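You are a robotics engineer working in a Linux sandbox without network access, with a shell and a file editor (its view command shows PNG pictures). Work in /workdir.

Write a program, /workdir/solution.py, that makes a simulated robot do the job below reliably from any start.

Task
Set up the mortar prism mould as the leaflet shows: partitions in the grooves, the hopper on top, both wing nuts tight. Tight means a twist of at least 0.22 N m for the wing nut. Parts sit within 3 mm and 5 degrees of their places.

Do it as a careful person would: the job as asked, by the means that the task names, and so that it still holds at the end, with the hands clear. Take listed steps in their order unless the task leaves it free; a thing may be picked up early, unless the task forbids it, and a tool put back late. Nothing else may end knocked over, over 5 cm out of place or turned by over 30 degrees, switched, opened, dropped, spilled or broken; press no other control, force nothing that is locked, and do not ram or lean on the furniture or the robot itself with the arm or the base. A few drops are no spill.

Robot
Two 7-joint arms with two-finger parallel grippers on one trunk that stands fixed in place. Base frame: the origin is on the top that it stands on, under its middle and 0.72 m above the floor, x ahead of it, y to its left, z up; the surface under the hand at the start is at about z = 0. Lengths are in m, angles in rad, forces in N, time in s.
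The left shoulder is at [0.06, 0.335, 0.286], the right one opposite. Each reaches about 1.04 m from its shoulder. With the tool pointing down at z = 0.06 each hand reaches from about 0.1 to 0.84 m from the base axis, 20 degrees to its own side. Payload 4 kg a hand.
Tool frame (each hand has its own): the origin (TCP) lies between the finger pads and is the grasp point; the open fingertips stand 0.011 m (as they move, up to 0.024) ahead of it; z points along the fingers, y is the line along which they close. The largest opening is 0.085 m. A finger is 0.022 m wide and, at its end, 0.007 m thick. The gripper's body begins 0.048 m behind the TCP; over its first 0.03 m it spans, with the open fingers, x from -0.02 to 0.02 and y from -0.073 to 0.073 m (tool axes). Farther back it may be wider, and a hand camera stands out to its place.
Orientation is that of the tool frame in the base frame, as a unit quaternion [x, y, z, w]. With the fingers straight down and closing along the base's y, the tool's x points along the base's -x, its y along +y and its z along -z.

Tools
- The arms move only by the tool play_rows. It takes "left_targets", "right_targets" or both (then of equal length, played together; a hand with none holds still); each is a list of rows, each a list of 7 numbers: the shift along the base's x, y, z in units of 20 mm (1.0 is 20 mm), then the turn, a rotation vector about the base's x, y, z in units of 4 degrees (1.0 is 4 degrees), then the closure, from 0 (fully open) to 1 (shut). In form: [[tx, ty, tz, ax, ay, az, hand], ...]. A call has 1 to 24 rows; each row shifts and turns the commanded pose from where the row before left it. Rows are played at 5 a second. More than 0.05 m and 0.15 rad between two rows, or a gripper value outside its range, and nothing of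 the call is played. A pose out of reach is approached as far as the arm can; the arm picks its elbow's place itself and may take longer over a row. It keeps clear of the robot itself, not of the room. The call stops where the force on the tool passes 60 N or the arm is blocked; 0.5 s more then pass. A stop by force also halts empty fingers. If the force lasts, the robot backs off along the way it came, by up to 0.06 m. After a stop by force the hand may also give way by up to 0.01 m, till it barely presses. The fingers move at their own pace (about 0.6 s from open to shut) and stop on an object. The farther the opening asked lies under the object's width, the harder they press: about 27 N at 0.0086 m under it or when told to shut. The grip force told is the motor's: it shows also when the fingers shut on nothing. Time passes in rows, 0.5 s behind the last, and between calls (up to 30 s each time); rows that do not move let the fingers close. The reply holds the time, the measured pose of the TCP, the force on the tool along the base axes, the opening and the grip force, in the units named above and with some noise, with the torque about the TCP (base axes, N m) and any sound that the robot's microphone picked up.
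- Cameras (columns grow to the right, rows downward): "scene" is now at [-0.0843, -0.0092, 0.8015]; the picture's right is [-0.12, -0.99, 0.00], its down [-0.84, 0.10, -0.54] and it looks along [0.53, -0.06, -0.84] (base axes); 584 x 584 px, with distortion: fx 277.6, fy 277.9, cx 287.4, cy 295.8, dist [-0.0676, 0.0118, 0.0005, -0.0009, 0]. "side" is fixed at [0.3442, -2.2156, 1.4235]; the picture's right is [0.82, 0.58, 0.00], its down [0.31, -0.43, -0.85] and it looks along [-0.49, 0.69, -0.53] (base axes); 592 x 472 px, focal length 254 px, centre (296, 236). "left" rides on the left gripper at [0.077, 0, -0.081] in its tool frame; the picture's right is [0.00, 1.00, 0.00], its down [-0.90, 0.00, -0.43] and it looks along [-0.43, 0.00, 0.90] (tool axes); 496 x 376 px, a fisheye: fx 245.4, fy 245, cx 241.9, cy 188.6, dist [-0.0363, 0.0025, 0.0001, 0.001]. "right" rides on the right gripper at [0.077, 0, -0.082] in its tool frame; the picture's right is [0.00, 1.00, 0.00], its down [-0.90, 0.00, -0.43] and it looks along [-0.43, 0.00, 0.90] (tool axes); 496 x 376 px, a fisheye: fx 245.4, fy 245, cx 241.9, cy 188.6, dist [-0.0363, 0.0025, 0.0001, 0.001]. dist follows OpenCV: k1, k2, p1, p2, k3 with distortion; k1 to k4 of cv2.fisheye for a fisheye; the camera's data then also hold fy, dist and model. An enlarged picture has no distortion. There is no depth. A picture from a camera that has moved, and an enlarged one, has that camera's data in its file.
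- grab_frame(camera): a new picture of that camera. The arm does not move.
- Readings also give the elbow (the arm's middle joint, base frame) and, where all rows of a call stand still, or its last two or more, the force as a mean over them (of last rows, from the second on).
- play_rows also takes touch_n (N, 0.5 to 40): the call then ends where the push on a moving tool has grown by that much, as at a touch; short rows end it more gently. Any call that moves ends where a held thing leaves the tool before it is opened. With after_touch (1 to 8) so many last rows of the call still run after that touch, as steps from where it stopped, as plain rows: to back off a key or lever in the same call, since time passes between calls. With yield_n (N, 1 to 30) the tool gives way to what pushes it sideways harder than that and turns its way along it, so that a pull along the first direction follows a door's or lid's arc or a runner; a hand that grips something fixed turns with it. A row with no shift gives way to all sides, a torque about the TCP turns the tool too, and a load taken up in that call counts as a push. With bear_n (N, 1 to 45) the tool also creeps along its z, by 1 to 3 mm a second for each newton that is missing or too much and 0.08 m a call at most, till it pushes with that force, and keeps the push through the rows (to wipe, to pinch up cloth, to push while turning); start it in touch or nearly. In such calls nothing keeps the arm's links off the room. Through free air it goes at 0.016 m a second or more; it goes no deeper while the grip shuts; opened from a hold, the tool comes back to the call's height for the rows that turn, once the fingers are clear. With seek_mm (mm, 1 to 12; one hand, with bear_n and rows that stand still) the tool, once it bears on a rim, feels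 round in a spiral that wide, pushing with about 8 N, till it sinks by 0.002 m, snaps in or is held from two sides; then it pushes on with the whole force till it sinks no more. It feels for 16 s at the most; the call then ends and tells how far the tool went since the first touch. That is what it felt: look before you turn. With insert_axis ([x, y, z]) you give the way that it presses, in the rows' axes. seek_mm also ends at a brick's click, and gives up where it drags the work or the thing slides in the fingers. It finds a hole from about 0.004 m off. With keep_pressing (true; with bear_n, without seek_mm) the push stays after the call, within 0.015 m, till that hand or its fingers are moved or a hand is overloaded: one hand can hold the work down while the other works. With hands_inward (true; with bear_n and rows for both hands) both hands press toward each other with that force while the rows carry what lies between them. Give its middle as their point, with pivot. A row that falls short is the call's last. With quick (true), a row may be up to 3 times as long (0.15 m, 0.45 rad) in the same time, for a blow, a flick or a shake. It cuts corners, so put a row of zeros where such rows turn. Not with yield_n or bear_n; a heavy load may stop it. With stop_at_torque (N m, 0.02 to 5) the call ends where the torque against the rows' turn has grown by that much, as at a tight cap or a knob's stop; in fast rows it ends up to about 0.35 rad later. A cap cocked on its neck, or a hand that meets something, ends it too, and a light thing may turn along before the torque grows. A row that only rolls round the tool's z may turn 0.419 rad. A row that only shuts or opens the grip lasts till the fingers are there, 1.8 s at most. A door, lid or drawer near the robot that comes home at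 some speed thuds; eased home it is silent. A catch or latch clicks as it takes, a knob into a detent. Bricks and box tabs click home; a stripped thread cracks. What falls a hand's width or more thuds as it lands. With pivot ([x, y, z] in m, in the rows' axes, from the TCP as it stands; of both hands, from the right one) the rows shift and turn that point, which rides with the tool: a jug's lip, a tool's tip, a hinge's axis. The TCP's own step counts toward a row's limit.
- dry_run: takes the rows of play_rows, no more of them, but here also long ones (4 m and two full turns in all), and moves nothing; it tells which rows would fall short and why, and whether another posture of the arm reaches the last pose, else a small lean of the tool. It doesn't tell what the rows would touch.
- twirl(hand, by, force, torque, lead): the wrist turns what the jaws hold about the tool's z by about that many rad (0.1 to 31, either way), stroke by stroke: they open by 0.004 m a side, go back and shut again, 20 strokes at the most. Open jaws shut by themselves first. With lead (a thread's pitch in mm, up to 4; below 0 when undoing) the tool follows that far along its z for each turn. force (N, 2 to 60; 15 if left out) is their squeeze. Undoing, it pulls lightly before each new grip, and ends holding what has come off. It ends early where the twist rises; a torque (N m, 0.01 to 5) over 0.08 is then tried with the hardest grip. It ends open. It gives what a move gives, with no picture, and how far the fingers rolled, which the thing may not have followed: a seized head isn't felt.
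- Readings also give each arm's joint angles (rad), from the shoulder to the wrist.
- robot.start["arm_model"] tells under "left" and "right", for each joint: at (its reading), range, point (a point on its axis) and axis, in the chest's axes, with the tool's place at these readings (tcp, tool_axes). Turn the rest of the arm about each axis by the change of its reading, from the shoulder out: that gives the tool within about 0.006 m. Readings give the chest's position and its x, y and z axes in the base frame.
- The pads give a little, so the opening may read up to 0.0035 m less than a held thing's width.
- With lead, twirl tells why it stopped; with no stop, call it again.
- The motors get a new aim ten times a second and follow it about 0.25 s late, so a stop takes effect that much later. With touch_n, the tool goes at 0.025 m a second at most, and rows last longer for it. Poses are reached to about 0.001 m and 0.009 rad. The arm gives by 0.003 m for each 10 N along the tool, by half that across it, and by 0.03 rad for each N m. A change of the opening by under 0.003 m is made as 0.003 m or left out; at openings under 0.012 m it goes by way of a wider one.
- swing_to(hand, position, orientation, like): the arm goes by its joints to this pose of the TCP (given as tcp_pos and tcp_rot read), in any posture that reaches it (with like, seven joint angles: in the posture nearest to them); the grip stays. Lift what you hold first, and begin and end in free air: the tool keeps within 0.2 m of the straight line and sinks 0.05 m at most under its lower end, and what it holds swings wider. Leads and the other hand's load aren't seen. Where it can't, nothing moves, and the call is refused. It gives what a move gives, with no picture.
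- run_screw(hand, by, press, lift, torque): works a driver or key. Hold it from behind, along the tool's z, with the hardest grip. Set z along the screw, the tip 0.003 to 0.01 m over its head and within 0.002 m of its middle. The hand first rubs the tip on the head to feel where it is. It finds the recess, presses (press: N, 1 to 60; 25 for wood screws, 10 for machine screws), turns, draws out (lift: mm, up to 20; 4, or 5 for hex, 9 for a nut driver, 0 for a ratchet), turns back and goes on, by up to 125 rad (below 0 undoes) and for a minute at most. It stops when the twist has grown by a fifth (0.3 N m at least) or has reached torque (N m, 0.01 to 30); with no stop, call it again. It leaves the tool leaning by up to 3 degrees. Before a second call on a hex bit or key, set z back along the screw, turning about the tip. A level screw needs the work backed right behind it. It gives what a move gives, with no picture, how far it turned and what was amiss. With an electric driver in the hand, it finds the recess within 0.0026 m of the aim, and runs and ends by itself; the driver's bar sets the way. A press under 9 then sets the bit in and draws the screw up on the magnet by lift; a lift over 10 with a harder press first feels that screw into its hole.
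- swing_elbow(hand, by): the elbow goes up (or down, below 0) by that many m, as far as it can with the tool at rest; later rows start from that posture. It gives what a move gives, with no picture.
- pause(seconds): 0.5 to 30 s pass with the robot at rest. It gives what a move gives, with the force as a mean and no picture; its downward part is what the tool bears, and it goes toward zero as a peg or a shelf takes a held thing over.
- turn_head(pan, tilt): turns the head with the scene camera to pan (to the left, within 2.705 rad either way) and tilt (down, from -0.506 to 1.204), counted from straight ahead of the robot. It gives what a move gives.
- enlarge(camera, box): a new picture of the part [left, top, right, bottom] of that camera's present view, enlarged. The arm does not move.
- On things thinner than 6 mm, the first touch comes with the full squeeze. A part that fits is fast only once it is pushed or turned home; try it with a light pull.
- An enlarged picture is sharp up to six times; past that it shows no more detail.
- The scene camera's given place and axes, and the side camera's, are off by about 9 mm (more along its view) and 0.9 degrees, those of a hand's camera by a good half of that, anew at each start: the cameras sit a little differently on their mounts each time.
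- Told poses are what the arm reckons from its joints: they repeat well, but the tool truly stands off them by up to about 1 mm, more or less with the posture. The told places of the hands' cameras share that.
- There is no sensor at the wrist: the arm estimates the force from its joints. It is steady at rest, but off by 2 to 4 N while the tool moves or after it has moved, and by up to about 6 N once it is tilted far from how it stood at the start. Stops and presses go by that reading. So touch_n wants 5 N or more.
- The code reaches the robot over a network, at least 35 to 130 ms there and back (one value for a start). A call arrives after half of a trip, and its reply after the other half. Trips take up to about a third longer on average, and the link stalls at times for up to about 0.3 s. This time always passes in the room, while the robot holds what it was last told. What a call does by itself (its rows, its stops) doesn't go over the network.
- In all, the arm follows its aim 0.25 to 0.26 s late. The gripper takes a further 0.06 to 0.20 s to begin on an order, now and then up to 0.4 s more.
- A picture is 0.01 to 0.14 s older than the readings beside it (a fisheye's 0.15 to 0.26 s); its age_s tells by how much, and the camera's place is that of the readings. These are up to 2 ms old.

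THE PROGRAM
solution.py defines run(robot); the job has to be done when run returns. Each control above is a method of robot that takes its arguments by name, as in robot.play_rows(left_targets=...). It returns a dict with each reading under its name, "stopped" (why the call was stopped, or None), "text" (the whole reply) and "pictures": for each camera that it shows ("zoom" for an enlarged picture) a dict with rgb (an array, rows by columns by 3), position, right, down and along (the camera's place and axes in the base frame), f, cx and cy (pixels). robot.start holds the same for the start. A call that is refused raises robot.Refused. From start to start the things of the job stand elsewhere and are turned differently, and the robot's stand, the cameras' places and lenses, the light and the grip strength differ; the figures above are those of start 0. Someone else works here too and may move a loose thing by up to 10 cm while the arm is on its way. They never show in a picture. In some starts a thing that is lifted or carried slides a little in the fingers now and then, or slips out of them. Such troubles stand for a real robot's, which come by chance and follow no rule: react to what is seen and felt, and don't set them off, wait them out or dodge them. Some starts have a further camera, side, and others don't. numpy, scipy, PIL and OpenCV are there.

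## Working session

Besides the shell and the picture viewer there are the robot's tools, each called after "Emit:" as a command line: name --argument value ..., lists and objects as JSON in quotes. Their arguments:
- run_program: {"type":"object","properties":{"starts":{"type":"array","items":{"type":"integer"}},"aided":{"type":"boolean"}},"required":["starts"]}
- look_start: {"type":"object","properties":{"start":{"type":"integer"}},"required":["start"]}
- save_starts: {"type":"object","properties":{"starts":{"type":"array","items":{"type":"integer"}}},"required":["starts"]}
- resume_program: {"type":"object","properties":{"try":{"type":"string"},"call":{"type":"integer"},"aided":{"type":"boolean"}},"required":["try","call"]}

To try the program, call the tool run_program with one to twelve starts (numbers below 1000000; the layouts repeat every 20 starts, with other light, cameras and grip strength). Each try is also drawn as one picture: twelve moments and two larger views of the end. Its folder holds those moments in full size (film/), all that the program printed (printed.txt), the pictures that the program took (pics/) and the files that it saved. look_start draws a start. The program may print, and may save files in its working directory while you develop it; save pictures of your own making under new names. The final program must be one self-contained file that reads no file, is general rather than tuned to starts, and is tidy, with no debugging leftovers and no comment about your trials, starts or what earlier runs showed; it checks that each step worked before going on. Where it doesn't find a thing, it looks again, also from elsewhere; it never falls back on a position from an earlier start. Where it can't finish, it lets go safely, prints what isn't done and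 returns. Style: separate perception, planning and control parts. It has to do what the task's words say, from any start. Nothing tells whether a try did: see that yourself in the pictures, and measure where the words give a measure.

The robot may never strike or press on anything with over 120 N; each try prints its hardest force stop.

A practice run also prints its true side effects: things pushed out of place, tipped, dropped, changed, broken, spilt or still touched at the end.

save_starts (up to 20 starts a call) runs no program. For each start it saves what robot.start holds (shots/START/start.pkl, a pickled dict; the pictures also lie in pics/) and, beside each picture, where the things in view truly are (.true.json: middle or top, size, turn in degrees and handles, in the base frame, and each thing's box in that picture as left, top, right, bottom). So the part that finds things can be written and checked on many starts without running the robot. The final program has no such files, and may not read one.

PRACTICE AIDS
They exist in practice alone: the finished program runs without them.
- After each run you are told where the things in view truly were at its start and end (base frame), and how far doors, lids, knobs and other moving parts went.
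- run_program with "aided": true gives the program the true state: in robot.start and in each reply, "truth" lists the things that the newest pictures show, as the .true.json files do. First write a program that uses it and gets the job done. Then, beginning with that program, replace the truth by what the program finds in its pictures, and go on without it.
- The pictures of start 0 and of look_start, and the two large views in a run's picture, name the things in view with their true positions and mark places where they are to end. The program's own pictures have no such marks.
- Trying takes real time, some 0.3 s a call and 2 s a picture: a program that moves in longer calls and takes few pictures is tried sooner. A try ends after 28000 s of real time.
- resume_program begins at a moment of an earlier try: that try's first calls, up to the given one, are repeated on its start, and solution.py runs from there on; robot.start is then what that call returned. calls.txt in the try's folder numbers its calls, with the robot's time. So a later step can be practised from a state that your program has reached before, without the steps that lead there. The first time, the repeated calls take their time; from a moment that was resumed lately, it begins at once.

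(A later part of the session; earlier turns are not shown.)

```bash
cd /workdir/dev && cat src/h_parts.py src/g_find.py
```

```text
def colour_share(views, colour, points):
    """For a two-dimensional array of points, the share of the views that show a colour there."""
    votes = np.zeros((*points.shape[:2], 2))
    for view in views:
        layers = np.dstack([getattr(view.colours, colour) & view.clear, view.clear]).astype(np.float32)
        steepness = (view.eye[2] - points[..., 2]) / np.linalg.norm(points - view.eye, axis=2)
        votes += steepness[..., None] ** 4 * sample(layers, view.project(points))
    return (votes[..., 0] / (votes[..., 1] + 0.02)).astype(np.float32)


class ColourSlice:
    """A slice through the room at some height over the ground, with each cell's share of a colour.

    The views agree only where a surface of that colour truly lies at that height.
    """

    STEP = 0.002

    def __init__(self, views, colour, height, base, solids):
        xs, ys = np.arange(-0.05, 0.8, self.STEP), np.arange(-0.8, 0.8, self.STEP)
        self.cells = np.stack(np.broadcast_arrays(xs[:, None], ys[None], height), axis=2)
        self.cells[..., 2] += ground_at(base, self.cells)
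        self.share, self.solids = colour_share(views, colour, self.cells), solids

    def vacant(self, point):
        return within_reach(point) and self.solids.gaps(point[None] - 0.006 * Z).min() > 3 * MM

    def bars(self, length, width):
        """Level frames of the bars of about that size, with x along them, the clearest first."""
        size = int(np.hypot(*self.share.shape))
        middle = np.array(self.share.shape[::-1]) / 2
        along, across = round(length / self.STEP) | 1, round(width / self.STEP) | 1
        flank, end = across // 2 + 4, along // 2 + 6
        peaks = []
        for angle in np.arange(0, 180, 3.0):
            M = cv2.getRotationMatrix2D(tuple(middle), angle, 1.0)
            M[:, 2] += size / 2 - middle
            turned = cv2.warpAffine(self.share, M, (size, size))
            strip, cap = cv2.blur(turned, (3, along)), cv2.blur(turned, (across, 5))
            score = (cv2.blur(turned, (across, along))
                     - 0.5 * (np.roll(strip, flank, axis=1) + np.roll(strip, -flank, axis=1))
                     - 0.1 * (np.roll(cap, end, axis=0) + np.roll(cap, -end, axis=0)))
            back = cv2.invertAffineTransform(M)
            for row, column in np.argwhere((score > 0.35) & (score >= cv2.dilate(score, disc(3)))):
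                y, x = back @ (column, row, 1) * self.STEP + self.cells[0, 0, [1, 0]]
                peaks.append((score[row, column], x, y, np.arctan2(back[0, 1], back[1, 1])))
        frames, taken = [], Solids()
        spine = np.linspace(-0.45, 0.45, 31)[:, None] * length * X
        for _, x, y, yaw in sorted(peaks, reverse=True):
            frame = flat_pose(x, y, self.cells[0, 0, 2], yaw)
            if self.vacant(frame[:3, 3]) and taken.gaps(apply(frame, spine)).min(initial=1) > 4 * MM:
                frames.append(frame)
                taken += box(-length / 2, length / 2, -width / 2, width / 2, -1, 1).at(frame)
        return frames


def nearest_views(views, place, count=4):
    """The views that show a place from nearest."""
    showing = [view for view in views if view.sees(place[None])[0]]
    return sorted(showing, key=lambda view: np.linalg.norm(view.eye - place))[:count]


def top_match(views, plate):
    """How well a plate's top face fills a patch of steel, with none round it: 1 at best."""
    hx, hy, hz = np.abs(plate.rest.shape.points).max(axis=0)
    xs, ys = np.linspace(4 * MM - hx, hx - 4 * MM, 40), np.linspace(2.5 * MM - hy, hy - 2.5 * MM, 20)
    lines = [lattice(xs, [b * (hy + out)], [hz]) for out in (-2 * MM, 2.5 * MM) for b in (-1, 1)]
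    lines += [lattice([-hx - out, hx + out], ys, [hz]) for out in (-3 * MM, 4 * MM)]
    shares = colour_share(views, "steel", apply(plate.frame, lines))
    return float(shares.mean(axis=1) @ (0.25, 0.25, -0.25, -0.25, 0.5, -0.5))


def plate_guesses(frame, lying, ground):
    """Every way in which a plate could make a bar at that frame."""
    return [Thing(kind, rest, flat_pose(*frame[:2, 3], ground + rest.height, yaw_of(frame) + yaw), 0, ground)
            for kind in (PARTITION, END_PLATE) for rest in kind.rests if rest.name == lying
            for yaw in np.arange(0, rest.period - 1, np.pi)]


def find_plates(views, base, fixed):
    groups, plates = [], []
    for lying, height, width in (("upright", PLATE_HEIGHT + 2.5 * MM, 0.009), ("flat", 0.012, 0.037)):
        bars = ColourSlice(views, "steel", height, base, fixed).bars(0.166, width)
        groups += [plate_guesses(frame, lying, ground_at(base, frame[:3, 3])) for frame in bars]
    for rivals in groups:
        others = fixed + union(other[0].solids for other in groups if other is not rivals)
        near = nearest_views(views, rivals[0].place)
        fits = [rival.fitted(near, 0.006, others) for rival in rivals]
        for fit in fits:
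            fit.score = (fit.score + top_match(near, fit)) / 2
        plates.append(max(fits, key=lambda fit: fit.score))
    return plates


def best_fit(views, rivals, reach, others):
    """Fit the likelier of the silhouette matches to the edges, and keep the best by both measures."""
    rivals = sorted(rivals, key=lambda rival: -rival.score)
    rivals = [rival for rival in rivals[:5] if rival.score > rivals[0].score - 0.12]
    fits = [rival.fitted(views, reach, others) for rival in rivals]
    for fit, rival in zip(fits, rivals):
        fit.score = (2 * fit.score + rival.score) / 3
    return max(fits, key=lambda fit: fit.score, default=None)


def find_coloured(views, kind, base, others):
    """The hoppers, sleeves or nuts that at least two views agree on."""
    sightings = [poses for view in views for poses in find_by_colour(view, kind, base=base) if poses[0].score > 0.5]
    sightings = [poses for poses in sightings if others.gaps(poses[0].place[None] + 0.01 * Z).min() > 3 * MM]
    sightings.sort(key=lambda poses: -poses[0].score)
    size, found = np.abs(kind.shape.points[:, :2]).max(), []
    while sightings and len(found) < kind.count + 3:
        first = sightings[0][0]
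        agreeing = [poses for poses in sightings if distance(poses[0].frame, first.frame) < 0.4 * size + 0.007]
        sightings = [poses for poses in sightings if distance(poses[0].frame, first.frame) > size + 0.007]
        if len(agreeing) > 1:
            rivals = [thing for poses in agreeing[:2] for thing in poses[:3]]
            found.append(best_fit(nearest_views(views, first.place), rivals, 0.003 + 0.03 * size, others))
    return found


def find_parts(views, base, fixed, wanted):
    """The loose parts. Of look-alikes, those near the base plate are taken to be its own."""

    def likeliest(found):
        def merit(thing):
            return thing.score - max(distance(thing.frame, base.frame) - 0.5, 0)

        found = sorted((thing for thing in found if merit(thing) > 0.48), key=merit, reverse=True)
        return [thing for kind in PARTS for thing in [t for t in found if t.kind is kind][:wanted[kind] + 1]]

    things = likeliest(find_plates(views, base, fixed)) if wanted[END_PLATE] + wanted[PARTITION] else []
    for kind in (HOPPER, SLEEVE, NUT):
        others = fixed + union(thing.solids for thing in things)
        things += likeliest(find_coloured(views, kind, base, others))[:wanted[kind]]
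    return things


def recognise(view, thing, others):
    """A thing as a close view shows it, or None if it is not about where it was."""
    kind, frame = thing.kind, thing.frame
    if kind in (SLEEVE, NUT):
        near = [poses for poses in find_by_colour(view, kind, thing.ground) if distance(poses[0].frame, frame) < 0.03]
        rivals = min(near, key=lambda poses: distance(poses[0].frame, frame), default=[])
        found = best_fit([view], rivals, 0.002, others)
        found = found and found.fitted([view], 0.001, others)
    else:
        rivals = [thing] + (plate_guesses(frame, thing.rest.name, thing.ground) if kind is not HOPPER else [])
        fits = [rival.fitted([view], 0.01, others).fitted([view], 0.003, others) for rival in rivals]
        found = max(fits, key=lambda fit: fit.score + 0.03 * (fit.kind is kind))
    return found if found and found.score > 0.5 else None


def fit_held(views, kind, guess, tool, others, jolted=False):
    """The fit of a part in the jaws, where it may have slid down or swung between the pads.

    A partition is seen edge on, which tells little of its swing; unless jolted, it is taken to be as it was grasped.
    """
    across = tool[:3, 1]
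    level = unit(np.cross(across, Z))
    pads = pose(guess[:3, 3], np.c_[level, across, np.cross(level, across)])
    in_pads = inverse(pads) @ guess
    shape = Group([(kind.shape, in_pads)])
    swings = jolted or kind is not PARTITION
    sigma = [(3 if swings else 1.2) * MM, MM, 4 * MM, 0.012, 0.1 if swings else 0.002, 0.05 if kind is NUT else 0.012]
    starts = [lifted(pads, -sunk * MM) for sunk in (0, 4, 8, 12)]
    fits = [fit_shape(views, shape, start, sigma, 0.002, others, prior=pads) for start in starts]
    if jolted or swings and max(fit.support for fit in fits) < 0.75:
        starts = [lifted(pads, -sunk * MM) @ turn(Y, angle * DEG) for angle in (-5, 5, -10, 10, -15, 15) for sunk in (-4, 0, 5)]
        fits += [fit_shape(views, shape, start, sigma, 0.003, others, prior=pads) for start in starts]
    best = max(fits, key=lambda fit: fit.support - 4 * distance(fit.pose, pads))
    best = fit_shape(views, shape, best.pose, sigma, 0.0015, others, prior=pads)
    best.pose = best.pose @ in_pads
    return best


def fit_mould(views, scene, guess, others):
    """The frame of the base plate, by all that shows of the mould as it stands."""
    sigma = [MM, MM, 0.5 * MM, 0.002, 0.002, 0.005]
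    fit = fit_shape(views, scene.mould(), guess, sigma, 0.002, others)
    return fit.pose if fit.support > 0.4 else guess


def misfit(kind, part, seat):
    """How far a part is from its seat: in place, and in turn."""
    if kind in (SLEEVE, NUT):
        return distance(part, seat), min(tilt_of(part), np.pi - tilt_of(part))
    return distance(part, seat), min(angle_between(part @ S, seat) for S in symmetries(kind, flips=True))


def find_seated(views, scene, frame, slot, guesses):
    """The part that sits right in a slot, or None. `frame` is the base plate's for these views' arm."""
    kind = slot.kind
    frame = fit_mould(views, scene, frame, kind.shape.solids.at(guesses[0]))
    back, others = scene.base.frame @ inverse(frame), scene.mould().solids.at(frame)
    sigma = [1.5 * MM, 1.5 * MM, MM, 0.01, 0.01, 0.2 if kind is NUT else 0.01]
    fit = max((fit_shape(views, kind.shape, guess, sigma, 0.003, others) for guess in guesses), key=lambda fit: fit.support)
    thing = standing(kind, back @ fit.pose)
    off, turned = misfit(kind, thing.pose, scene.seat(slot))
    say('  seated?', kind.name, round(fit.support, 2), fit.count)
    return thing if fit.support > 0.5 and off < 3.5 * MM + NUT_TRAVEL * (kind is NUT) and turned < 3 * DEG else None


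# ======================================================================
# Perception: finding the parts and the room
# ======================================================================


class Thing:
    """A part as it was seen. `frame` is the level frame of its rest, `ground` the height that it lies on."""

    def __init__(self, kind, rest, frame, score=0.0, ground=0.0):
        self.kind, self.rest, self.frame, self.score, self.ground = kind, rest, frame, score, ground

    @property
    def pose(self):
        return self.frame @ self.rest.lay

    @property
    def place(self):
        return self.frame[:3, 3]

    @property
    def solids(self):
        return self.rest.shape.solids.at(self.frame)

    @property
    def points(self):
        return apply(self.frame, self.rest.shape.points)

    def fitted(self, views, reach, others=None, mount=None):
        """The thing with its pose fitted to the views; its score is the share of edges seen."""
        rest, size = self.rest, np.abs(self.rest.shape.points).max()
        prior = flat_pose(*self.place[:2], self.ground + rest.height, yaw_of(self.frame))
        sigma = [2 * reach, 2 * reach, *rest.play, 2 * reach / size if rest.period else 1e-4]
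        fit = fit_shape(views, rest.shape, self.frame, sigma, reach, others, mount, prior)
        return Thing(self.kind, rest, fit.pose, fit.support * min(fit.count / 30, 1), self.ground)


def match_blob(view, kind, blob, ground=0.0):
    """The poses of a part whose silhouettes suit a mask, the best first; the score is the overlap."""
    rows, columns = np.nonzero(blob)
    centre = np.array([columns.mean(), rows.mean()])
    zoom = 30 / (np.hypot(columns - centre[0], rows - centre[1]).max() + 1)
    size, middle = (96, 96), np.array([48.0, 48.0])
    smooth = cv2.GaussianBlur(blob.astype(np.float32), (0, 0), 0.4 / min(zoom, 1))
    seen = cv2.warpAffine(smooth, np.c_[zoom * np.eye(2), middle - zoom * centre], size) > 0.5

    def trial(rest, corners, spot, yaw):
        pieces = (view.project(apply(flat_pose(*spot, yaw), corners)) - centre) * zoom + middle
        moments = cv2.moments(silhouette(pieces, size))
        off = middle - np.array([moments["m10"], moments["m01"]]) / max(moments["m00"], 1)
        drawn = silhouette(pieces + off, size) > 0
        return (drawn & seen).sum() / max((drawn | seen).sum(), 1), yaw, off

    matches = []
    for rest in kind.rests:
        corners = rest.shape.solids.corners()
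        height = ground + rest.height
        spot = view.locate(centre, height + corners[..., 2].mean())
        spot[2] = height
        coarse = [trial(rest, corners, spot, yaw) for yaw in np.arange(0, rest.period + 1e-6, 15 * DEG)[:24]]
        coarse.sort(key=lambda t: -t[0])
        rivals = [t for t in coarse if abs(wrap(t[1] - coarse[0][1], rest.period or 1)) > 0.6]
        for _, rough, off in coarse[:1] + rivals[:1]:
            near = view.locate(view.project(spot) + off / zoom, height)
            steps = np.linspace(-8, 8, 7) * DEG if rest.period else [0]
            overlap, yaw, off = max((trial(rest, corners, near, rough + s) for s in steps), key=lambda t: t[0])
            near = view.locate(view.project(near) + off / zoom, height)
            matches.append(Thing(kind, rest, flat_pose(*near, yaw), overlap, ground))
    return sorted(matches, key=lambda thing: -thing.score)


def ground_at(base, points):
    """The height of what lies under the points: the base plate or the bench."""
    return BASE_TOP * (np.abs(apply(inverse(base.frame), points)[..., :2]) < BASE_HALF).all(axis=-1)


def find_by_colour(view, kind, ground=0.0, base=None):
    """For each patch of the part's colour and about its size, the poses that suit it."""
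    rest = kind.rests[0]
    mask = (getattr(view.colours, kind.colour) & view.clear).astype(np.uint8)
    pixel = view.eye[2] / view.f[0]
    mask = cv2.morphologyEx(mask, cv2.MORPH_CLOSE, disc(int(np.clip(2 * MM / pixel, 1, 8))))
    if kind is not HOPPER:
        mask = ndimage.binary_fill_holes(mask).astype(np.uint8)
    count, labels, stats, centres = cv2.connectedComponentsWithStats(mask)
    found = []
    for i in np.flatnonzero(stats[1:, cv2.CC_STAT_AREA] >= 12) + 1:
        spot = view.locate(centres[i], rest.height)
        pixels = view.project(apply(pose(spot), rest.shape.solids.corners()))
        expected = cv2.contourArea(cv2.convexHull(np.clip(pixels, -4000, 4000).reshape(-1, 2).astype(np.float32)))
        if 0.2 < stats[i, cv2.CC_STAT_AREA] / max(expected, 1) < 1.8 and within_reach(spot):
            found.append(match_blob(view, kind, labels == i, ground_at(base, spot) if base else ground))
    return found


def within_reach(point):
    return point[0] > 0.03 and np.hypot(point[0] - 0.06, abs(point[1]) - 0.335) < 0.75


class BenchMap:
    """The bench from above: where any view shows its bare top, and where something pale stands."""

    STEP = 0.003

    def __init__(self, views):
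        xs, ys = np.arange(-0.05, 1.0, self.STEP), np.arange(-0.9, 0.9, self.STEP)
        self.cells = np.stack(np.broadcast_arrays(xs[:, None], ys[None], 0.0), axis=2)
        bench, pale, seen = np.zeros((3, len(xs), len(ys)))
        for view in views:
            layers = np.dstack([view.colours.bench, view.colours.pale, view.clear]) & view.clear[..., None]
            pixels = view.project(self.cells)
            steep = np.linalg.norm(self.cells - view.eye, axis=2) < 2.5 * view.eye[2]
            votes = (sample(layers.astype(np.float32), pixels) > 0.6) & steep[..., None]
            bench, pale, seen = bench + votes[..., 0], pale + votes[..., 1], seen + votes[..., 2]
        self.seen = seen > 0
        self.bare = self.patches((bench > 0) & (bench >= pale), 2, 0.01)
        self.plain = bench > 0.7 * seen
        self.pale, self.paleness = (pale > 0) & ~self.bare, pale / np.maximum(seen, 1)

    def patches(self, mask, radius, area):
        """The mask without its thin parts and its patches under that area."""
        mask = cv2.morphologyEx(mask.astype(np.uint8), cv2.MORPH_OPEN, disc(radius))
        count, labels, stats, _ = cv2.connectedComponentsWithStats(mask)
        return (stats[:, cv2.CC_STAT_AREA] * self.STEP ** 2 > area)[labels] & (mask > 0)

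    def boundary(self, region, beyond, bearings):
        """The straight line along which `region` best gives way to `beyond`, facing one of the bearings.

        Returns a level frame on that line, with x across it, and the ends of the stretch along its y.
        """
        rim = region & ~ndimage.binary_erosion(region, border_value=1)
        rim = self.cells[rim & (cv2.dilate(beyond.astype(np.uint8), disc(3)) > 0)][:, :2]
        bulk = self.cells[::4, ::4][region[::4, ::4]][:, :2]
        ticks, best = np.arange(-1.5, 1.5, self.STEP), (0, 0, 0)
        for bearing in bearings:
            normal = np.array([np.cos(bearing), np.sin(bearing)])
            on_line = ndimage.gaussian_filter1d(np.histogram(rim @ normal, ticks)[0].astype(float), 1.5)
            past = len(bulk) - np.roll(np.cumsum(np.histogram(bulk @ normal, ticks)[0]), -4)
            score = on_line - 0.05 * past
            best = max(best, (score.max(), bearing, ticks[score.argmax()] + self.STEP))
        frame = turn(Z, best[1]) @ shift(best[2])
        along = rim[np.abs(rim @ frame[:2, 0] - best[2]) < 0.012] @ frame[:2, 1]
        return (frame, along.min(), along.max()) if best[0] > 4 else (frame, 0.0, 0.0)

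    def pale_share(self, frame, near, far, start, end):
        """How pale the views show a rectangle of that frame."""
        x, y, _ = np.moveaxis(apply(inverse(frame), self.cells), 2, 0)
        strip = self.seen & (x > near) & (x < far) & (y > start) & (y < end)
        return self.paleness[strip].mean() if strip.sum() > 500 else 0.0

    def walls(self):
        """Walls stand where the bare top ends along a straight line, with something pale beyond."""
        walls = Solids()
        for side, paleness in ((-90, 0.8), (0, 0.6), (90, 0.8)):
            frame, start, end = self.boundary(self.bare, self.seen & ~self.bare, np.arange(side - 15, side + 15, 0.25) * DEG)
            if end - start > 0.2 and self.pale_share(frame, 0.03, 0.15, start, end) > paleness:
                walls += box(0, 1, -2, 2, -0.1, 2).at(frame)
        return walls

    def leaflets(self, walls):
        """Leaflets are large pale patches within the walls. They lean back from their feet."""
        inside = np.ones(self.pale.shape, bool)
        for frame, half in zip(walls.poses, walls.halves):
            inside &= apply(inverse(frame), self.cells)[..., 0] < -half[0] - 0.02
        labels, count = ndimage.label(self.patches(self.pale & inside, 1, 0.012))
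        leaflets = Solids()
        for sheet in (labels == i + 1 for i in range(count)):
            frame, start, end = self.boundary(sheet, self.bare, np.arange(150, 210, 0.5) * DEG)
            if frame[0, 3] > 0.2 and end - start > 0.08 and self.pale_share(frame, -0.22, -0.005, start, end) > 0.6:
                sides = start - 0.005, end + 0.005
                leaflets += (box(-0.03, 0, *sides, 0, 0.3).at(frame @ turn(Y, -LEAFLET_LEAN))
                             + box(-0.2, -0.1, *sides, 0, 0.28).at(frame))
        return leaflets

    def room(self):
        walls = self.walls()
        return walls + self.leaflets(walls)

    def elbow_room(self, known):
        """For a coarse grid of places, how far the bare top reaches round each, but for the known solids."""
        away = known.gaps(self.cells.reshape(-1, 3)).min(axis=0, initial=1).reshape(self.plain.shape)
        free = self.patches(self.plain | (away < 0.012) | self.bare & (away < 0.04), 1, 0.01)
        room = ndimage.distance_transform_edt(free, self.STEP)
        return self.cells[::7, ::7].reshape(-1, 3), room[::7, ::7].ravel()
```

```bash
cd /workdir/dev && cat src/p_kin.py src/q_route.py hooks.py p12.py layouts.py lg.sh
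```

```text
# ======================================================================
# Planning: the arms' kinematics, clearances and routes
# ======================================================================


class Kinematics:
    """One 7-joint arm, from the robot's own account of its joints."""

    def __init__(self, model, chest):
        self.at = np.array(model["at"])
        self.limits = np.array(model["range"])
        self.points = apply(chest, model["point"])
        self.axes = unit(np.array(model["axis"]) @ chest[:3, :3].T)
        tool = Rotation.from_matrix(np.array(model["tool_axes"]).T).as_matrix()
        self.tool = chest @ pose(model["tcp"], tool)
        upright, points, axes = (a[0] for a in self.forward(np.zeros((1, 7))))
        self.signs = np.sign(axes[:, 1] + axes[:, 2])
        self.shoulder = np.array([points[0, 0], points[0, 1], points[1, 2]])
        self.upper = points[3, 2] - points[1, 2]
        self.fore = points[5, 2] - points[3, 2]
        self.hand = upright[2, 3] - points[5, 2]
        self.upright = upright[:3, :3]

    def forward(self, q):
        """Tool poses, joint points and joint axes for rows of joint angles."""
        n = len(q)
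        R, t = np.tile(np.eye(3), (n, 1, 1)), np.zeros((n, 3))
        points, axes = np.empty((n, 7, 3)), np.empty((n, 7, 3))
        for j in range(7):
            points[:, j] = R @ self.points[j] + t
            axes[:, j] = R @ self.axes[j]
            K = np.cross(np.eye(3), self.axes[j])
            angle = (q[:, j] - self.at[j])[:, None, None]
            R = R @ (np.eye(3) + np.sin(angle) * K + (1 - np.cos(angle)) * (K @ K))
            t = points[:, j] - R @ self.points[j]
        T = np.tile(np.eye(4), (n, 1, 1))
        T[:, :3, :3] = R @ self.tool[:3, :3]
        T[:, :3, 3] = R @ self.tool[:3, 3] + t
        return T, points, axes

    def settle(self, q, T, steps=4):
        """The least change of the joints q that brings the tool to T, and the error left."""
        q = np.array(q, float)
        for step in range(steps + 1):
            now, points, axes = self.forward(q)
            spin = Rotation.from_matrix(T[..., :3, :3] @ now[:, :3, :3].transpose(0, 2, 1))
            error = np.hstack([T[..., :3, 3] - now[:, :3, 3], spin.as_rotvec()])
            if step == steps:
                return q, np.linalg.norm(error, axis=1)
            J = np.concatenate([np.cross(axes, now[:, None, :3, 3] - points), axes], axis=2)
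            gram = J.transpose(0, 2, 1) @ J + 1e-4 * np.eye(6)
            q += (J @ np.linalg.solve(gram, error[..., None]))[..., 0]

    def margin(self, q):
        """How far the joints are from their nearest limit."""
        return np.minimum(q - self.limits[:, 0], self.limits[:, 1] - q).min(axis=-1)

    def postures(self, T, swivels):
        """Joint angles that reach T with the elbow swung that far from its highest place."""
        to_wrist = T[:3, 3] - self.hand * T[:3, 2] - self.shoulder
        reach = np.linalg.norm(to_wrist)
        bend = (reach ** 2 - self.upper ** 2 - self.fore ** 2) / (2 * self.upper * self.fore)
        if abs(bend) > 0.985:
            return np.empty((0, 7))
        way = to_wrist / reach
        up = unit(Z - way[2] * way)
        along = (reach ** 2 + self.upper ** 2 - self.fore ** 2) / (2 * reach)
        out = np.cos(swivels)[:, None] * up + np.sin(swivels)[:, None] * np.cross(way, up)
        elbow = along * way + np.sqrt(self.upper ** 2 - along ** 2) * out
        upper, fore = unit(elbow), unit(to_wrist - elbow)
        hinge = unit(np.cross(upper, fore))
        first = np.stack([np.cross(hinge, upper), hinge, upper], axis=2)
        second = np.stack([np.cross(hinge, fore), hinge, fore], axis=2)
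        last = second.transpose(0, 2, 1) @ T[:3, :3] @ self.upright.T

        def angles(R, side):
            return np.stack([np.arctan2(side * R[:, 1, 2], side * R[:, 0, 2]),
                             side * np.arccos(np.clip(R[:, 2, 2], -1, 1)),
                             np.arctan2(side * R[:, 2, 1], -side * R[:, 2, 0])], axis=1)

        elbows = np.full((len(swivels), 1), np.arccos(bend))
        q = np.vstack([np.hstack([angles(first, a), elbows, angles(last, b)])
                       for a in (1, -1) for b in (1, -1)]) * self.signs
        q = q[self.margin(q) > 0]
        if not len(q):
            return q
        q, error = self.settle(q, T, 3)
        return q[(error < 0.001) & (self.margin(q) > 0)]


JOINT_MARGIN = 0.12
LINK_CLEARANCE = 0.015
TRAVEL_CLEARANCE = 0.012
TRUNK = box(-0.16, 0.05, -0.05, 0.05, 0, 0.9)


def least_gap(solids, centres, radii):
    """For each row of sphere centres, the least distance of its spheres to the solids."""
    middle = (centres.min(axis=1) + centres.max(axis=1)) / 2
    extent = (np.linalg.norm(centres - middle[:, None], axis=2) + radii).max(axis=1)
    near = solids.gaps(middle) < extent + 0.05
    least = np.full(len(centres), 0.05)
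    for i in np.flatnonzero(near.any(axis=1)):
        rows = near[i]
        gaps = solids.only([i]).gaps(centres[rows].reshape(-1, 3)).reshape(rows.sum(), -1) - radii
        least[rows] = np.minimum(least[rows], gaps.min(axis=1))
    return least


def carried(body, poses):
    """The body's sphere centres at each of the poses."""
    poses = np.asarray(poses)
    return body.centres @ poses[:, :3, :3].transpose(0, 2, 1) + poses[:, None, :3, 3]


def body_gap(solids, body, poses):
    return least_gap(solids, carried(body, poses), body.radii)


def sphere_gap(centres, radii, others, other_radii):
    between = np.linalg.norm(centres[:, :, None] - others[..., None, :, :], axis=3)
    return (between - radii[:, None] - other_radii).min(axis=(1, 2))


def link_spheres(kinematics, q):
    """Sphere centres along upper arm, forearm and wrist for rows of joint angles, and their radii."""
    tools, points, _ = kinematics.forward(q)
    shoulder, elbow, wrist, flange = points[:, 1], points[:, 3], points[:, 5], points[:, 6]
    chain = [shoulder + s * (elbow - shoulder) for s in np.linspace(0.3, 1, 7)]
    chain += [elbow + s * (wrist - elbow) for s in np.linspace(0.2, 1, 7)]
    chain += [wrist + s * (flange - wrist) for s in np.linspace(0.3, 0.95, 4)]
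    radii = [0.052] * 5 + [0.06, 0.072, 0.058] + [0.05] * 5 + [0.058] + [0.048] * 4
    return np.stack(chain, axis=1), np.array(radii), tools


def straight(A, B, extra_turn=0.0, step=0.04, turn_step=0.13):
    """Tool poses from A to B; the roll about the tool's z is changed by extra_turn."""
    axis = np.cross(A[:3, 2], B[:3, 2])
    lean = unit(axis) * np.arctan2(np.linalg.norm(axis), A[:3, 2] @ B[:3, 2])
    rest = (Rotation.from_rotvec(lean).as_matrix() @ A[:3, :3]).T @ B[:3, :3]
    roll = np.arctan2(rest[1, 0], rest[0, 0]) + extra_turn
    if distance(A, B) < 1e-4 and np.linalg.norm(lean) < 1e-3:
        turn_step *= 2.5
    n = int(np.ceil(max(distance(A, B) / step, np.hypot(roll, np.linalg.norm(lean)) / turn_step, 1e-3)))
    shares = np.arange(1, n + 1)[:, None] / n
    poses = np.tile(np.eye(4), (n, 1, 1))
    poses[:, :3, 3] = A[:3, 3] + shares * (B[:3, 3] - A[:3, 3])
    poses[:, :3, :3] = (Rotation.from_rotvec(shares * lean).as_matrix() @ A[:3, :3]
                        @ Rotation.from_rotvec(shares * roll * Z).as_matrix())
    return list(poses)


def through(poses, step=0.04):
    return [T for A, B in zip(poses, poses[1:]) for T in straight(A, B, step=step)]


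class Route:
    """Tool poses to follow, with swings by the joints (each to a pose and a posture) between two stretches."""

    def __init__(self, before, swings=(), after=()):
        self.before, self.swings, self.after = list(before), list(swings), list(after)

    def __len__(self):
        return len(self.before) + len(self.after) + 20 * len(self.swings)


def raised(T, height, x=None, y=None):
    return pose([T[0, 3] if x is None else x, T[1, 3] if y is None else y, max(T[2, 3], height)], T[:3, :3])


class Router:
    """Finds postures and routes for one arm among fixed solids and the other arm."""

    def __init__(self, kinematics, solids, other_arm, body):
        self.kinematics, self.other_arm, self.body = kinematics, other_arm, body
        x, y, z = kinematics.shoulder
        self.inward = -np.sign(y)
        self.column = cylinder(x, y, 0.05, 0, z + 0.06)
        self.solids = solids + TRUNK + cylinder(x, -y, 0.052, 0, z + 0.06)

    def link_gap(self, q):
        """How far the arm's links are from everything, and the hand from the robot itself."""
        centres, radii, tools = link_spheres(self.kinematics, q)
        hand = carried(Spheres(self.body.centres[::4], self.body.radii[::4]), tools), self.body.radii[::4]
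        other = self.other_arm.centres, self.other_arm.radii
        return np.min([least_gap(self.solids, centres, radii),
                       least_gap(self.column, centres[:, 10:], radii[10:]) + 0.01,
                       sphere_gap(centres, radii, *other), sphere_gap(*hand, *other) + 0.008,
                       sphere_gap(*hand, centres[:, :7], radii[:7])], axis=0)

    def hand_gap(self, poses):
        return body_gap(self.solids + self.column, self.body, poses)

    def trace(self, q, poses):
        """The joint angles along tool poses, for each row of q, and whether the arm can follow."""
        trail, able = [], np.ones(len(q), bool)
        floor = np.minimum(JOINT_MARGIN, self.kinematics.margin(q) - 0.01)
        for T in poses:
            before = q
            q, error = self.kinematics.settle(q, T, 2)
            able &= (error < 0.002) & (self.kinematics.margin(q) > floor) & (np.abs(q - before).max(axis=1) < 0.45)
            trail.append(q)
            if not able.any():
                break
        return np.stack(trail, axis=1), able

    def postures(self, T, then=()):
        """Clear postures at T from which the tool can go on through `then`, the best first."""
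        q = self.kinematics.postures(T, np.linspace(-1.5, 1.5, 21))
        q = q[self.kinematics.margin(q) > JOINT_MARGIN + 0.04]
        if not len(q):
            return q
        trail, able = self.trace(q, [T] + through([T, *then]))
        q, trail = q[able], trail[able]
        if not len(q):
            return q
        ends = trail[:, [0, trail.shape[1] // 2, -1]]
        gap = self.link_gap(ends.reshape(-1, 7)).reshape(len(q), -1).min(axis=1)
        margin = self.kinematics.margin(trail).min(axis=1)
        elbow = self.kinematics.forward(q)[1][:, 3]
        cost = (-20 * gap - 2 * np.minimum(margin, 0.6) - 3 * elbow[:, 2] - self.inward * elbow[:, 1]
                + 0.8 * (q[:, 1] < 0) + 0.8 * (q[:, 5] < 0))
        order = np.argsort(cost)
        return q[order[gap[order] > LINK_CLEARANCE + 0.003]]

    def follows(self, q, poses, then=()):
        """The joint angles at the last pose, if the links stay clear all the way and through `then`."""
        trail, able = self.trace(q[None], poses + through([poses[-1], *then]))
        if not able[0]:
            return None
        gaps = self.link_gap(np.vstack([q, trail[0]]))
        return trail[0, len(poses) - 1] if gaps.min() > min(LINK_CLEARANCE, gaps[0] - MM) else None

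    def can_swing(self, first, last, clear):
        """Whether a swing between two postures keeps near the straight line, level and clear."""
        swing = np.linspace(first, last, 30)
        tools = self.kinematics.forward(swing)[0]
        stray = tools[:, :3, 3] - np.linspace(tools[0, :3, 3], tools[-1, :3, 3], 30)
        if (np.linalg.norm(stray, axis=1).max() > 0.17 or tools[:, 2, 3].min() < tools[[0, -1], 2, 3].min() - 0.04
                or tools[:, 2, 2].max() > tools[[0, -1], 2, 2].max() + 0.3):
            return False
        gaps = self.link_gap(swing)
        return gaps.min() > min(LINK_CLEARANCE, gaps[0] - MM) and clear(tools)

    def swing_chain(self, first, lasts, hubs, clear):
        """A short chain of swings from `first` to one of `lasts`, by way of the hubs; None if none is found."""
        nodes = np.vstack([first, lasts, *hubs])
        apart = np.linalg.norm((nodes[:, None] - nodes) * (1, 1, 1, 1, 0.7, 0.7, 0.3), axis=2)
        left = apart[:, 1:len(lasts) + 1].min(axis=1)
        queue, done = [(0.0, 0.0, [0])], set()
        for _ in range(1500):
            while queue and queue[0][2][-1] in done:
                heapq.heappop(queue)
            if not queue:
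                break
            _, cost, chain = heapq.heappop(queue)
            if len(chain) > 1 and not self.can_swing(*nodes[chain[-2:]], clear):
                continue
            if 0 < chain[-1] <= len(lasts):
                return nodes[chain[1:]]
            done.add(chain[-1])
            for node, step in enumerate(0.5 + apart[chain[-1]] ** 2):
                heapq.heappush(queue, (cost + step + 2 * left[node], cost + step, chain + [node]))
        return None

    def route(self, q, start, goal, then=(), swings=0):
        """A clear route from the present pose to the goal, with no swing, one or several; or None."""
        ends = self.hand_gap([start, goal])
        if ends[1] < 0:
            return None
        limits = np.minimum(ends - MM, TRAVEL_CLEARANCE)

        def clear(poses):
            away = np.linalg.norm(np.array(poses)[:, None, :3, 3] - [start[:3, 3], goal[:3, 3]], axis=2)
            return (self.hand_gap(poses) > np.minimum((limits + 0.05 * away).min(axis=1), TRAVEL_CLEARANCE)).all()

        def distinct(poses):
            return poses[:1] + [B for A, B in zip(poses, poses[1:]) if distance(A, B) > MM]

        def legs(A, B):
            lift, drop = raised(start, A[2, 3]), raised(goal, B[2, 3])
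            return through(distinct([start, lift, A]), 0.03), through(distinct([B, drop, goal]), 0.03)

        mid_y = self.kinematics.shoulder[1] + 0.2 * self.inward
        stations = [(start, goal)] + [(raised(start, h), raised(goal, h)) for h in (0.15, 0.2, 0.3)]
        stations += [(raised(start, h, x, y), raised(goal, h, x, y))
                     for h in (0.2, 0.3) for x, y in ((0.36, None), (0.38, mid_y), (0.45, mid_y))]
        for A, B in stations if not swings else ():
            out, back = legs(A, B)
            roll = rotation_between(A, B) @ A[:3, 2]
            for extra in (0.0, -2 * np.pi * np.sign(roll)):
                poses = out + straight(A, B, extra) + back
                if clear(poses) and self.follows(q, poses, then) is not None:
                    return Route(poses)

        arrivals = self.postures(goal, then) if swings else ()
        for A, B in (stations[2:] if swings == 1 else stations[:4]) if len(arrivals) else ():
            out, back = legs(A, B)
            first = self.follows(q, out) if out else q
            if first is None or not clear(out + [B] + back):
                continue
            trail, able = self.trace(arrivals[:12], [goal] + back[::-1] + [B])
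            lasts = [last for last in trail[able, -1] if self.follows(last, [B] + back, then) is not None]
            if not lasts or min(A[2, 3], B[2, 3]) < 0.12:
                continue
            turned = [turn(Z, yaw) @ A for yaw in np.arange(6) * np.pi / 3]
            hubs = [A, B] + [raised(T, 0.28, 0.42, y) for T in turned for y in (mid_y, mid_y + 0.2 * self.inward)]
            chain = self.swing_chain(first, lasts, [self.postures(T)[::3] for T in hubs if swings > 1], clear)
            if chain is not None:
                return Route(out, zip([*self.kinematics.forward(chain)[0][:-1], B], chain), back)
        return None

    def best_route(self, q, start, goals, then):
        """A route to one of the goals: an early one, by a short way, if possible without a swing."""
        for swings in (0, 1, 2):
            best = None
            for rank, goal in enumerate(goals):
                if best and best[0] < 2 * rank + len(straight(start, goal)):
                    continue
                route = self.route(q, start, goal, then, swings)
                if route and (not best or 2 * rank + len(route) < best[0]):
                    best = 2 * rank + len(route), route
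            if best:
                return best[1]
        return None


import pickle, time, traceback
STRICT=False; LIMIT=800
np.set_printoptions(precision=4,suppress=True,linewidth=200)
def six(T): return np.r_[T[:3,3]*1000,Rotation.from_matrix(T[:3,:3]).as_rotvec()/DEG].round(1)
LOG=open('log.txt','w'); NOW={'t':0,'n':0,'p':0}
def say(*a): print('%4d p%d %.0fs'%(NOW['n'],NOW['p'],NOW['t']),*a,file=LOG,flush=True)
def truth(link,name,near=None):
    if 'truth' in link.robot.start:
        t=[x for x in link.call('grab_frame',camera='scene')['truth'] if name in x['name']]
        if near is not None: t=sorted(t,key=lambda x:np.linalg.norm(x['centre']-near[:3,3]))[:1]
        say('     truth',[(x['centre'],x['yaw'],x.get('tilt')) for x in t],'' if near is None else near[:3,3])
_call=Link.call
def call(self,name,**k):
    NOW['n']+=1
    if NOW['t']>LIMIT: raise RuntimeError('time')
    r=_call(self,name,**k); NOW['t']=r.get('time_s',NOW['t']); NOW['p']+=name in('grab_frame','enlarge')
    NOW.setdefault('truth',{}).update({(NOW['p'],i):x for i,x in enumerate(r.get('truth') or [])} if name=='grab_frame' else {})
    extra=[l[:130] for l in r.get('text','').split('\n') if l and not l.startswith(('left','right','chest','head','time_s','picture')) and 'as much as was asked' not in l]
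    if extra and name not in('grab_frame','enlarge'): say('  !',name,*extra)
    return r
Link.call=call
def slim(v): return dict(rgb=v.rgb,told=v.told,f=v.f,centre=v.centre,model=v.model,dist=v.dist,blinds=(v.blinds.poses,v.blinds.halves,v.blinds.rounds),arms=(v.arms.centres,v.arms.radii),error=v.mount.error,mount=id(v.mount))
def slim_thing(t): return ((BASE,*PARTS).index(t.kind),t.kind.rests.index(t.rest),t.frame,t.score,t.ground)
def fat_thing(a,b,*c): k=(BASE,*PARTS)[a]; return Thing(k,k.rests[b],*c)
def keep(name,views,**k): pickle.dump(dict(views=[slim(v) for v in views],**k),open('v%03d_%s.pkl'%(NOW['p'],name),'wb'))
def wrap_fn(owner,name,after):
    f=owner[name] if isinstance(owner,dict) else getattr(owner,name)
    def g(*a,**k):
        r=f(*a,**k); after(r,*a); return r
    owner.__setitem__(name,g) if isinstance(owner,dict) else setattr(owner,name,g)
def th(t): return t and '%s %s (%.4f %.4f %.4f) %.0f s%.2f'%(t.kind.name,t.rest.name,*t.place,yaw_of(t.frame)/DEG,t.score)
def desc(p):
    if not p: return 'NONE'
    if not isinstance(p,Transfer): return type(p).__name__+' '+p.arm.side
    g=p.grip; return '%s %s pitch%.0f roll%.0f bite%.0f open%.0f c%.1f'%(p.arm.side,'-> '+th(p.result) if p.result else 'slot',np.arcsin(g.contact[0,2])/DEG,np.arcsin(p.pick.tool[2,1])/DEG,g.bite*1e3,p.pick.opening*1e3,p.cost)
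wrap_fn(Arm,'swing',lambda r,a,T,q: say('  swing',a.side,a.pose[:3,3],a.joints.round(1)))
PRED={}; TRAILS=open('trails.pkl','wb')
def predicted(router,arm,route=None):
    if route is not None: PRED['q']=None if route.swings else router.trace(arm.joints[None],route.before)[0][0,-1]
    elif PRED['q'] is not None:
        e=arm.kinematics.forward(np.array([PRED['q'],arm.joints]))[1][:,3]
        if np.linalg.norm(e[0]-e[1])>0.03: say('   elbow off',e[1]-e[0],PRED['q'].round(2),arm.joints.round(2))
_rows=Arm.rows_to
def rows_to(self,poses):
    pickle.dump((self.side,self.joints,self.pose,np.array(poses)),TRAILS); TRAILS.flush(); return _rows(self,poses)
Arm.rows_to=rows_to
wrap_fn(Cell,'calibrate',lambda r,c,a: say('cal',six(a.base_frame),round(c.scene.base.score,2),six(a.mount.error)))
def _parts(r,views,base,fixed,wanted):
    say('survey','; '.join(th(t) for t in r)); pickle.dump(dict(truth=NOW.get('truth'),views=[slim(v) for v in views],base=base.frame,fixed=fixed.__dict__),open('survey%03d.pkl'%NOW['p'],'wb'))
wrap_fn(globals(),'find_parts',_parts)
def _rec(r,view,thing,others): say(' see',th(r),'was',six(inverse(thing.frame)@r.frame) if r else th(thing)); keep('see',[view],thing=slim_thing(thing),others=others.__dict__)
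wrap_fn(globals(),'recognise',_rec)
def _held(r,view,kind,guess,tool,others,*a): say('  held',six(inverse(guess)@r.pose),round(r.support,2),r.count); keep('held',view,kind=kind.name,guess=guess,tool=tool,others=others.__dict__)
wrap_fn(globals(),'fit_held',_held)
wrap_fn(globals(),'fit_mould',lambda r,view,scene,guess,o: say('  mould',six(inverse(guess)@r),'FAILED'*(r is guess)))
wrap_fn(Fitter,'line_up',lambda r,*a: say('PLAN',desc(r)))
wrap_fn(Fitter,'grasp',lambda r,f,p: say('  grasp w=%.4f'%p.arm.opening,p.arm.reading('grasp_force')))
wrap_fn(Arm,'set_opening',lambda r,a,o: TRACE and say('  open',o,a.opening))
TRACE=False
wrap_fn(Fitter,'lower_into',lambda r,f,arm,slot,goal,o: say('  lowered %.1f'%(r*1e3),six(inverse(goal)@arm.part),arm.force))
wrap_fn(globals(),'find_seated',lambda r,views,scene,frame,slot,g: keep('seated%d'%scene.slots.index(slot),views,frame=frame,guesses=g))
_misfit=misfit
def misfit(kind,part,seat):
    r=_misfit(kind,part,seat); say('  misfit',kind.name,(part[:3,3]-seat[:3,3])*1e3,'%.1f'%(r[1]/DEG)); return r
def checkpoint(f):
    sc=f.scene
    pickle.dump(dict(room=sc.room.__dict__,base=slim_thing(sc.base),things=[slim_thing(t) for t in sc.things],slots=[(s.seat,s.thing and slim_thing(s.thing)) for s in sc.slots],spots=(sc.spots,sc.elbow_room),arms=[(a.mount.error,a.base_frame,a.parked_body.__dict__) for a in f.arms],n=NOW['n']),open('state%04d.pkl'%NOW['n'],'wb'))
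def restore(f,path):
    d=pickle.load(open(path,'rb')); sc=f.scene
    sc.room=Solids(**d['room']); sc.base=fat_thing(*d['base']); sc.things=[fat_thing(*t) for t in d['things']]; sc.spots,sc.elbow_room=d['spots']; NOW['n']=d['n']
    for s,(seat,t) in zip(sc.slots,d['slots']): s.seat,s.thing=seat,t and fat_thing(*t)
    for a,(e,b,pb) in zip(f.arms,d['arms']): a.mount.error,a.base_frame,a.parked_body=e,b,Spheres(**pb)
_go=Cell.go
def go(self,arm,goals,then=()):
    try: _go(self,arm,goals,then)
    except Setback:
        pickle.dump(dict(side=arm.side,q=arm.joints,pose=arm.pose,goals=goals,then=then,solids=(BENCH+self.scene.obstacles()).__dict__,other=arm.other.body().__dict__,hand=arm.hand().__dict__),open('go%04d.pkl'%NOW['n'],'wb')); raise
Cell.go=go
_move=Job.move
def move(self,*a): checkpoint(self.fitter); say('----'); _move(self,*a)
Job.move=move
_run=run
def run(robot):
    try: _run(robot); say('END')
    except Exception: say(traceback.format_exc())
LIMIT=950
_jrun=Job.run
def drops(self,L):
    f=self.fitter; sc=self.scene; rng=np.random.default_rng(L)
    f.first_look(); f.survey()
    def drop(thing):
        plan=Planner(sc.when_due(thing.kind) if thing.kind is PARTITION and not sc.steps[0][1].thing else sc,self.arms).next_move([thing],self.arms)
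        if not plan: return
        plan=f.line_up(plan,lambda t,arms: Planner(sc.when_due(thing.kind) if thing.kind is PARTITION and not sc.steps[0][1].thing else sc,arms).next_move([t],self.arms))
        if not plan: return
        arm=plan.arm; f.take(plan)
        goal=plan.place.tool@inverse(plan.grip.tool); B=arm.tool_for(lifted(goal,(plan.slot.depth if plan.slot else 0)+HOVER_HIGH))
        s=rng.uniform(.15,1); M=blend(arm.pose,B,s)
        f.go(arm,[lifted(M,h) for h in (0,.02,.04,.07)])
        say('DROP',thing.kind.name,round(s,2),six(arm.part)); arm.held=None; arm.set_opening(arm.opening+.012); arm.move(lifted(arm.pose,.03)); arm.rest(3)
    def of(kind): return [t for t in sc.things if t.kind is kind]
    todo=[END_PLATE,END_PLATE,PARTITION,SLEEVE,NUT,NUT] if L%2 else [PARTITION,PARTITION,PARTITION,SLEEVE,NUT,HOPPER]
    if L%2==0:
        for _ in range(2): self.move(of(END_PLATE),self.onward)
    for kind in todo:
        try: drop(max(of(kind),key=lambda t:t.place[1] if kind is PARTITION else rng.random()))
        except (Setback,ValueError) as e:
            say('SETBACK',repr(e))
            for arm in self.arms:
                if arm.held: arm.held=None; arm.set_opening(arm.opening+.012); arm.move(lifted(arm.pose,.03))
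    f.survey(); f.survey()
def jrun(self):
    L=layout(self.fitter.link.robot)
    if L in (12,8,2,13): _jrun(self)
    else: drops(self,L)
Job.run=jrun
HOPPERS= {0: [0.473, -0.386], 1: [0.356, -0.428], 2: [0.352, -0.32], 3: [0.427, -0.37], 4: [0.319, -0.387], 5: [0.398, -0.375], 6: [0.264, -0.324], 7: [0.372, -0.408], 8: [0.38, -0.373], 9: [0.249, -0.144], 10: [0.284, -0.379], 11: [0.258, -0.172], 12: [0.308, -0.31], 13: [0.426, -0.358], 14: [0.318, -0.323], 15: [0.305, -0.388], 16: [0.277, -0.342], 17: [0.35, -0.35], 18: [0.274, -0.172], 19: [0.377, -0.183]}
def layout(robot):
    c=[x['centre'][:2] for x in robot.start['truth'] if 'hopper' in x['name']][0]
    return min(HOPPERS,key=lambda s:np.hypot(*np.subtract(HOPPERS[s],c)))
#!/bin/bash
# lg.sh RUN PATTERN [N]
for d in /workdir/runs/$1*; do echo "== $d"; grep -v '^  File\|^    [a-z~^ ]\|Traceback\|^$' $d/log.txt | grep -v ' cal \| survey ' | grep -E "${2:-.}" | tail -${3:-1000} | cut -c1-${4:-170}; done
```

```bash
cd /workdir/dev && ls -d ../runs/040* && bash lg.sh 040_start2 'PLAN|----|SETB|stroke|lowered|held|seek' 40 200 && ls ../runs/040_start2 | head -80 | tr '\n' ' ' && cat ed.py strict.py && cat p10.py p11.py | head -60
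```

```text
../runs/040_start10
../runs/040_start12
../runs/040_start13
../runs/040_start14
../runs/040_start16
../runs/040_start17
../runs/040_start19
../runs/040_start2
../runs/040_start3
../runs/040_start8
== /workdir/runs/040_start2
 291 p62 404s   held [-0.2  0.6 -0.1 -0.2  0.2  0. ] 0.95 87
 294 p63 406s   held [-0.3 -0.4 -0.4 -0.1  0.1  0. ] 0.93 81
 296 p63 409s    seek from 33.7
 297 p63 417s   ! play_rows the right tool went since the first touch: [-0.0016, 0.0005, 0.0001] stopped in row 2 (right hand): it sank and bears again, or is held from two sides; the commanded pose i
 298 p63 418s   lowered -0.8 [-1.6  1.2 -0.3 -0.2 -0.7 -0.3] [-0.9  0.5  0.9]
 303 p64 422s ----
 307 p65 426s PLAN right slot pitch0 roll-0 bite10 open38 c2.5
 317 p66 440s   held [-0.4 -0.   0.1  0.2 -0.4  0. ] 0.9 101
 320 p67 442s   held [-0.3  0.3 -0.5 -0.  -0.3  0. ] 0.92 94
 322 p67 446s   lowered -0.6 [ 0.1  0.4 -0.5 -0.3  0.  -0.1] [-0.9 -1.4 -0.3]
 327 p68 450s ----
 332 p69 458s PLAN right -> wing nut upright (0.4960 -0.1230 0.0100) -162 s1.00 pitch-10 roll8 bite4 open29 c3.6
 343 p70 475s   held [-2.8 -1.3  0.   0.9  2.8 -3.9] 0.89 115
 349 p71 482s ----
 360 p73 499s PLAN right -> wing nut upright (0.4960 -0.2070 0.0100) 171 s1.00 pitch-10 roll0 bite4 open29 c2.3
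 371 p74 515s   held [ 0.5 -0.6  0.3  0.4  0.5 -3.6] 0.92 125
 377 p75 522s ----
 383 p76 534s PLAN right slot pitch0 roll-0 bite10 open34 c2.0
 394 p77 548s   held [-1.1 -0.1 -2.  -0.1 -1.  -0. ] 0.92 146
 397 p78 550s   held [-0.7  0.2 -1.2  0.  -0.  -0.1] 0.93 151
 399 p78 553s   lowered -0.3 [ 0.1 -0.2  0.   0.  -0.  -0.1] [-0.2 -2.   8.2]
 400 p78 558s stroke [0.3329 0.0374 0.1189] -180 0.0168 [-1.8 -5.   3.6] [0.23, -0.02, 0.09]
 405 p79 569s stroke [0.3333 0.0338 0.1172] 180 0.0168 [ -2.6 -10.2   1.9] [-0.05, -0.05, -0.03]
 410 p80 580s stroke [0.3333 0.0325 0.1162] 180 0.0165 [ -2.5 -19.    1.5] [0.01, 0.07, -0.02]
 415 p81 590s SETBACK Lost('the wing nut slipped out of the jaws')
 416 p81 593s   ! play_rows stopped in row 4 (right hand): the held thing left the tool; the commanded pose is now the measured one
 473 p97 669s ----
 480 p98 685s PLAN right slot pitch0 roll-0 bite10 open34 c2.5
 490 p99 698s   held [-1.6 -0.  -1.9  0.2 -0.   0.4] 0.94 149
 493 p100 700s   held [-0.5  0.5 -0.1  0.2 -0.7  0.1] 0.92 144
 495 p100 702s   lowered 0.3 [-0.1 -0.2  0.8  0.2  0.  -0.1] [0.8 1.3 2.6]
 496 p100 707s stroke [ 0.3331 -0.2204  0.1175] 180 0.0165 [-0.1  2.7  5.3] [-0.1, -0.11, -0.03]
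 501 p101 720s stroke [ 0.3347 -0.2186  0.1145] -180 0.0168 [5.4 6.2 6.4] [-0.05, -0.41, 0.01]
 506 p102 729s stroke [ 0.3244 -0.2219  0.1117] -36 0.0171 [ 0.9 -1.2  0.3] [0.04, 0.05, 0.0]
 543 p114 756s ----
 543 p114 756s SETBACK Lost('no part for this step can be found and taken')
 598 p130 823s ----
 598 p130 823s SETBACK Lost('no part for this step can be found and taken')
 650 p146 896s ----
 650 p146 896s SETBACK Lost('no part for this step can be found and taken')
calls.txt film film.png log.txt pics printed.txt solution.py state0072.pkl state0098.pkl state0127.pkl state0159.pkl state0189.pkl state0218.pkl state0248.pkl state0276.pkl state0303.pkl state0327.pkl state0349.pkl state0377.pkl state0473.pkl state0543.pkl state0598.pkl state0650.pkl survey020.pkl survey097.pkl survey130.pkl survey146.pkl trails.pkl v020_seated0.pkl v020_seated1.pkl v021_see.pkl v022_held.pkl v023_held.pkl v024_seated0.pkl v025_see.pkl v026_held.pkl v027_held.pkl v028_seated1.pkl v029_see.pkl v031_held.pkl v033_held.pkl v035_seated2.pkl v036_see.pkl v038_held.pkl v040_held.pkl v042_seated3.pkl v043_see.pkl v045_held.pkl v047_held.pkl v049_seated4.pkl v050_see.pkl v052_held.pkl v054_held.pkl v056_seated5.pkl v057_see.pkl v058_held.pkl v059_held.pkl v060_seated6.pkl v061_see.pkl v062_held.pkl v063_held.pkl v064_seated7.pkl v065_see.pkl v066_held.pkl v067_held.pkl v068_seated8.pkl v069_see.pkl v070_held.pkl v072_see.pkl v073_see.pkl v074_held.pkl v076_see.pkl v077_held.pkl v078_held.pkl v097_seated10.pkl v097_seated9.pkl v098_see.pkl v099_held.pkl v100_held.pkl v114_seated9.pkl def sub(f,a,b):
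    f='/workdir/dev/'+(f if '.' in f else __import__('glob').glob('/workdir/dev/src/'+f+'_*')[0][13:])
    s=open(f).read(); assert s.count(a)==1,(f,a,s.count(a)); open(f,'w').write(s.replace(a,b))
def cut(f,a,b,new):
    f='/workdir/dev/'+(f if '.' in f else __import__('glob').glob('/workdir/dev/src/'+f+'_*')[0][13:])
    s=open(f).read(); i=s.index(a); j=s.index(b,i) if b else len(s); open(f,'w').write(s[:i]+new+s[j:])
STRICT=True
LIMIT=330
def jrun(self):
    self.fitter.first_look(); self.fitter.survey()
    for nut in [t for t in self.scene.things if t.kind is NUT and t.rest.name!='upright']:
        try:
            self.move([nut],self.aside)
        except Setback as e: say('SETBACK',repr(e))
Job.run=jrun
LIMIT=1100
```

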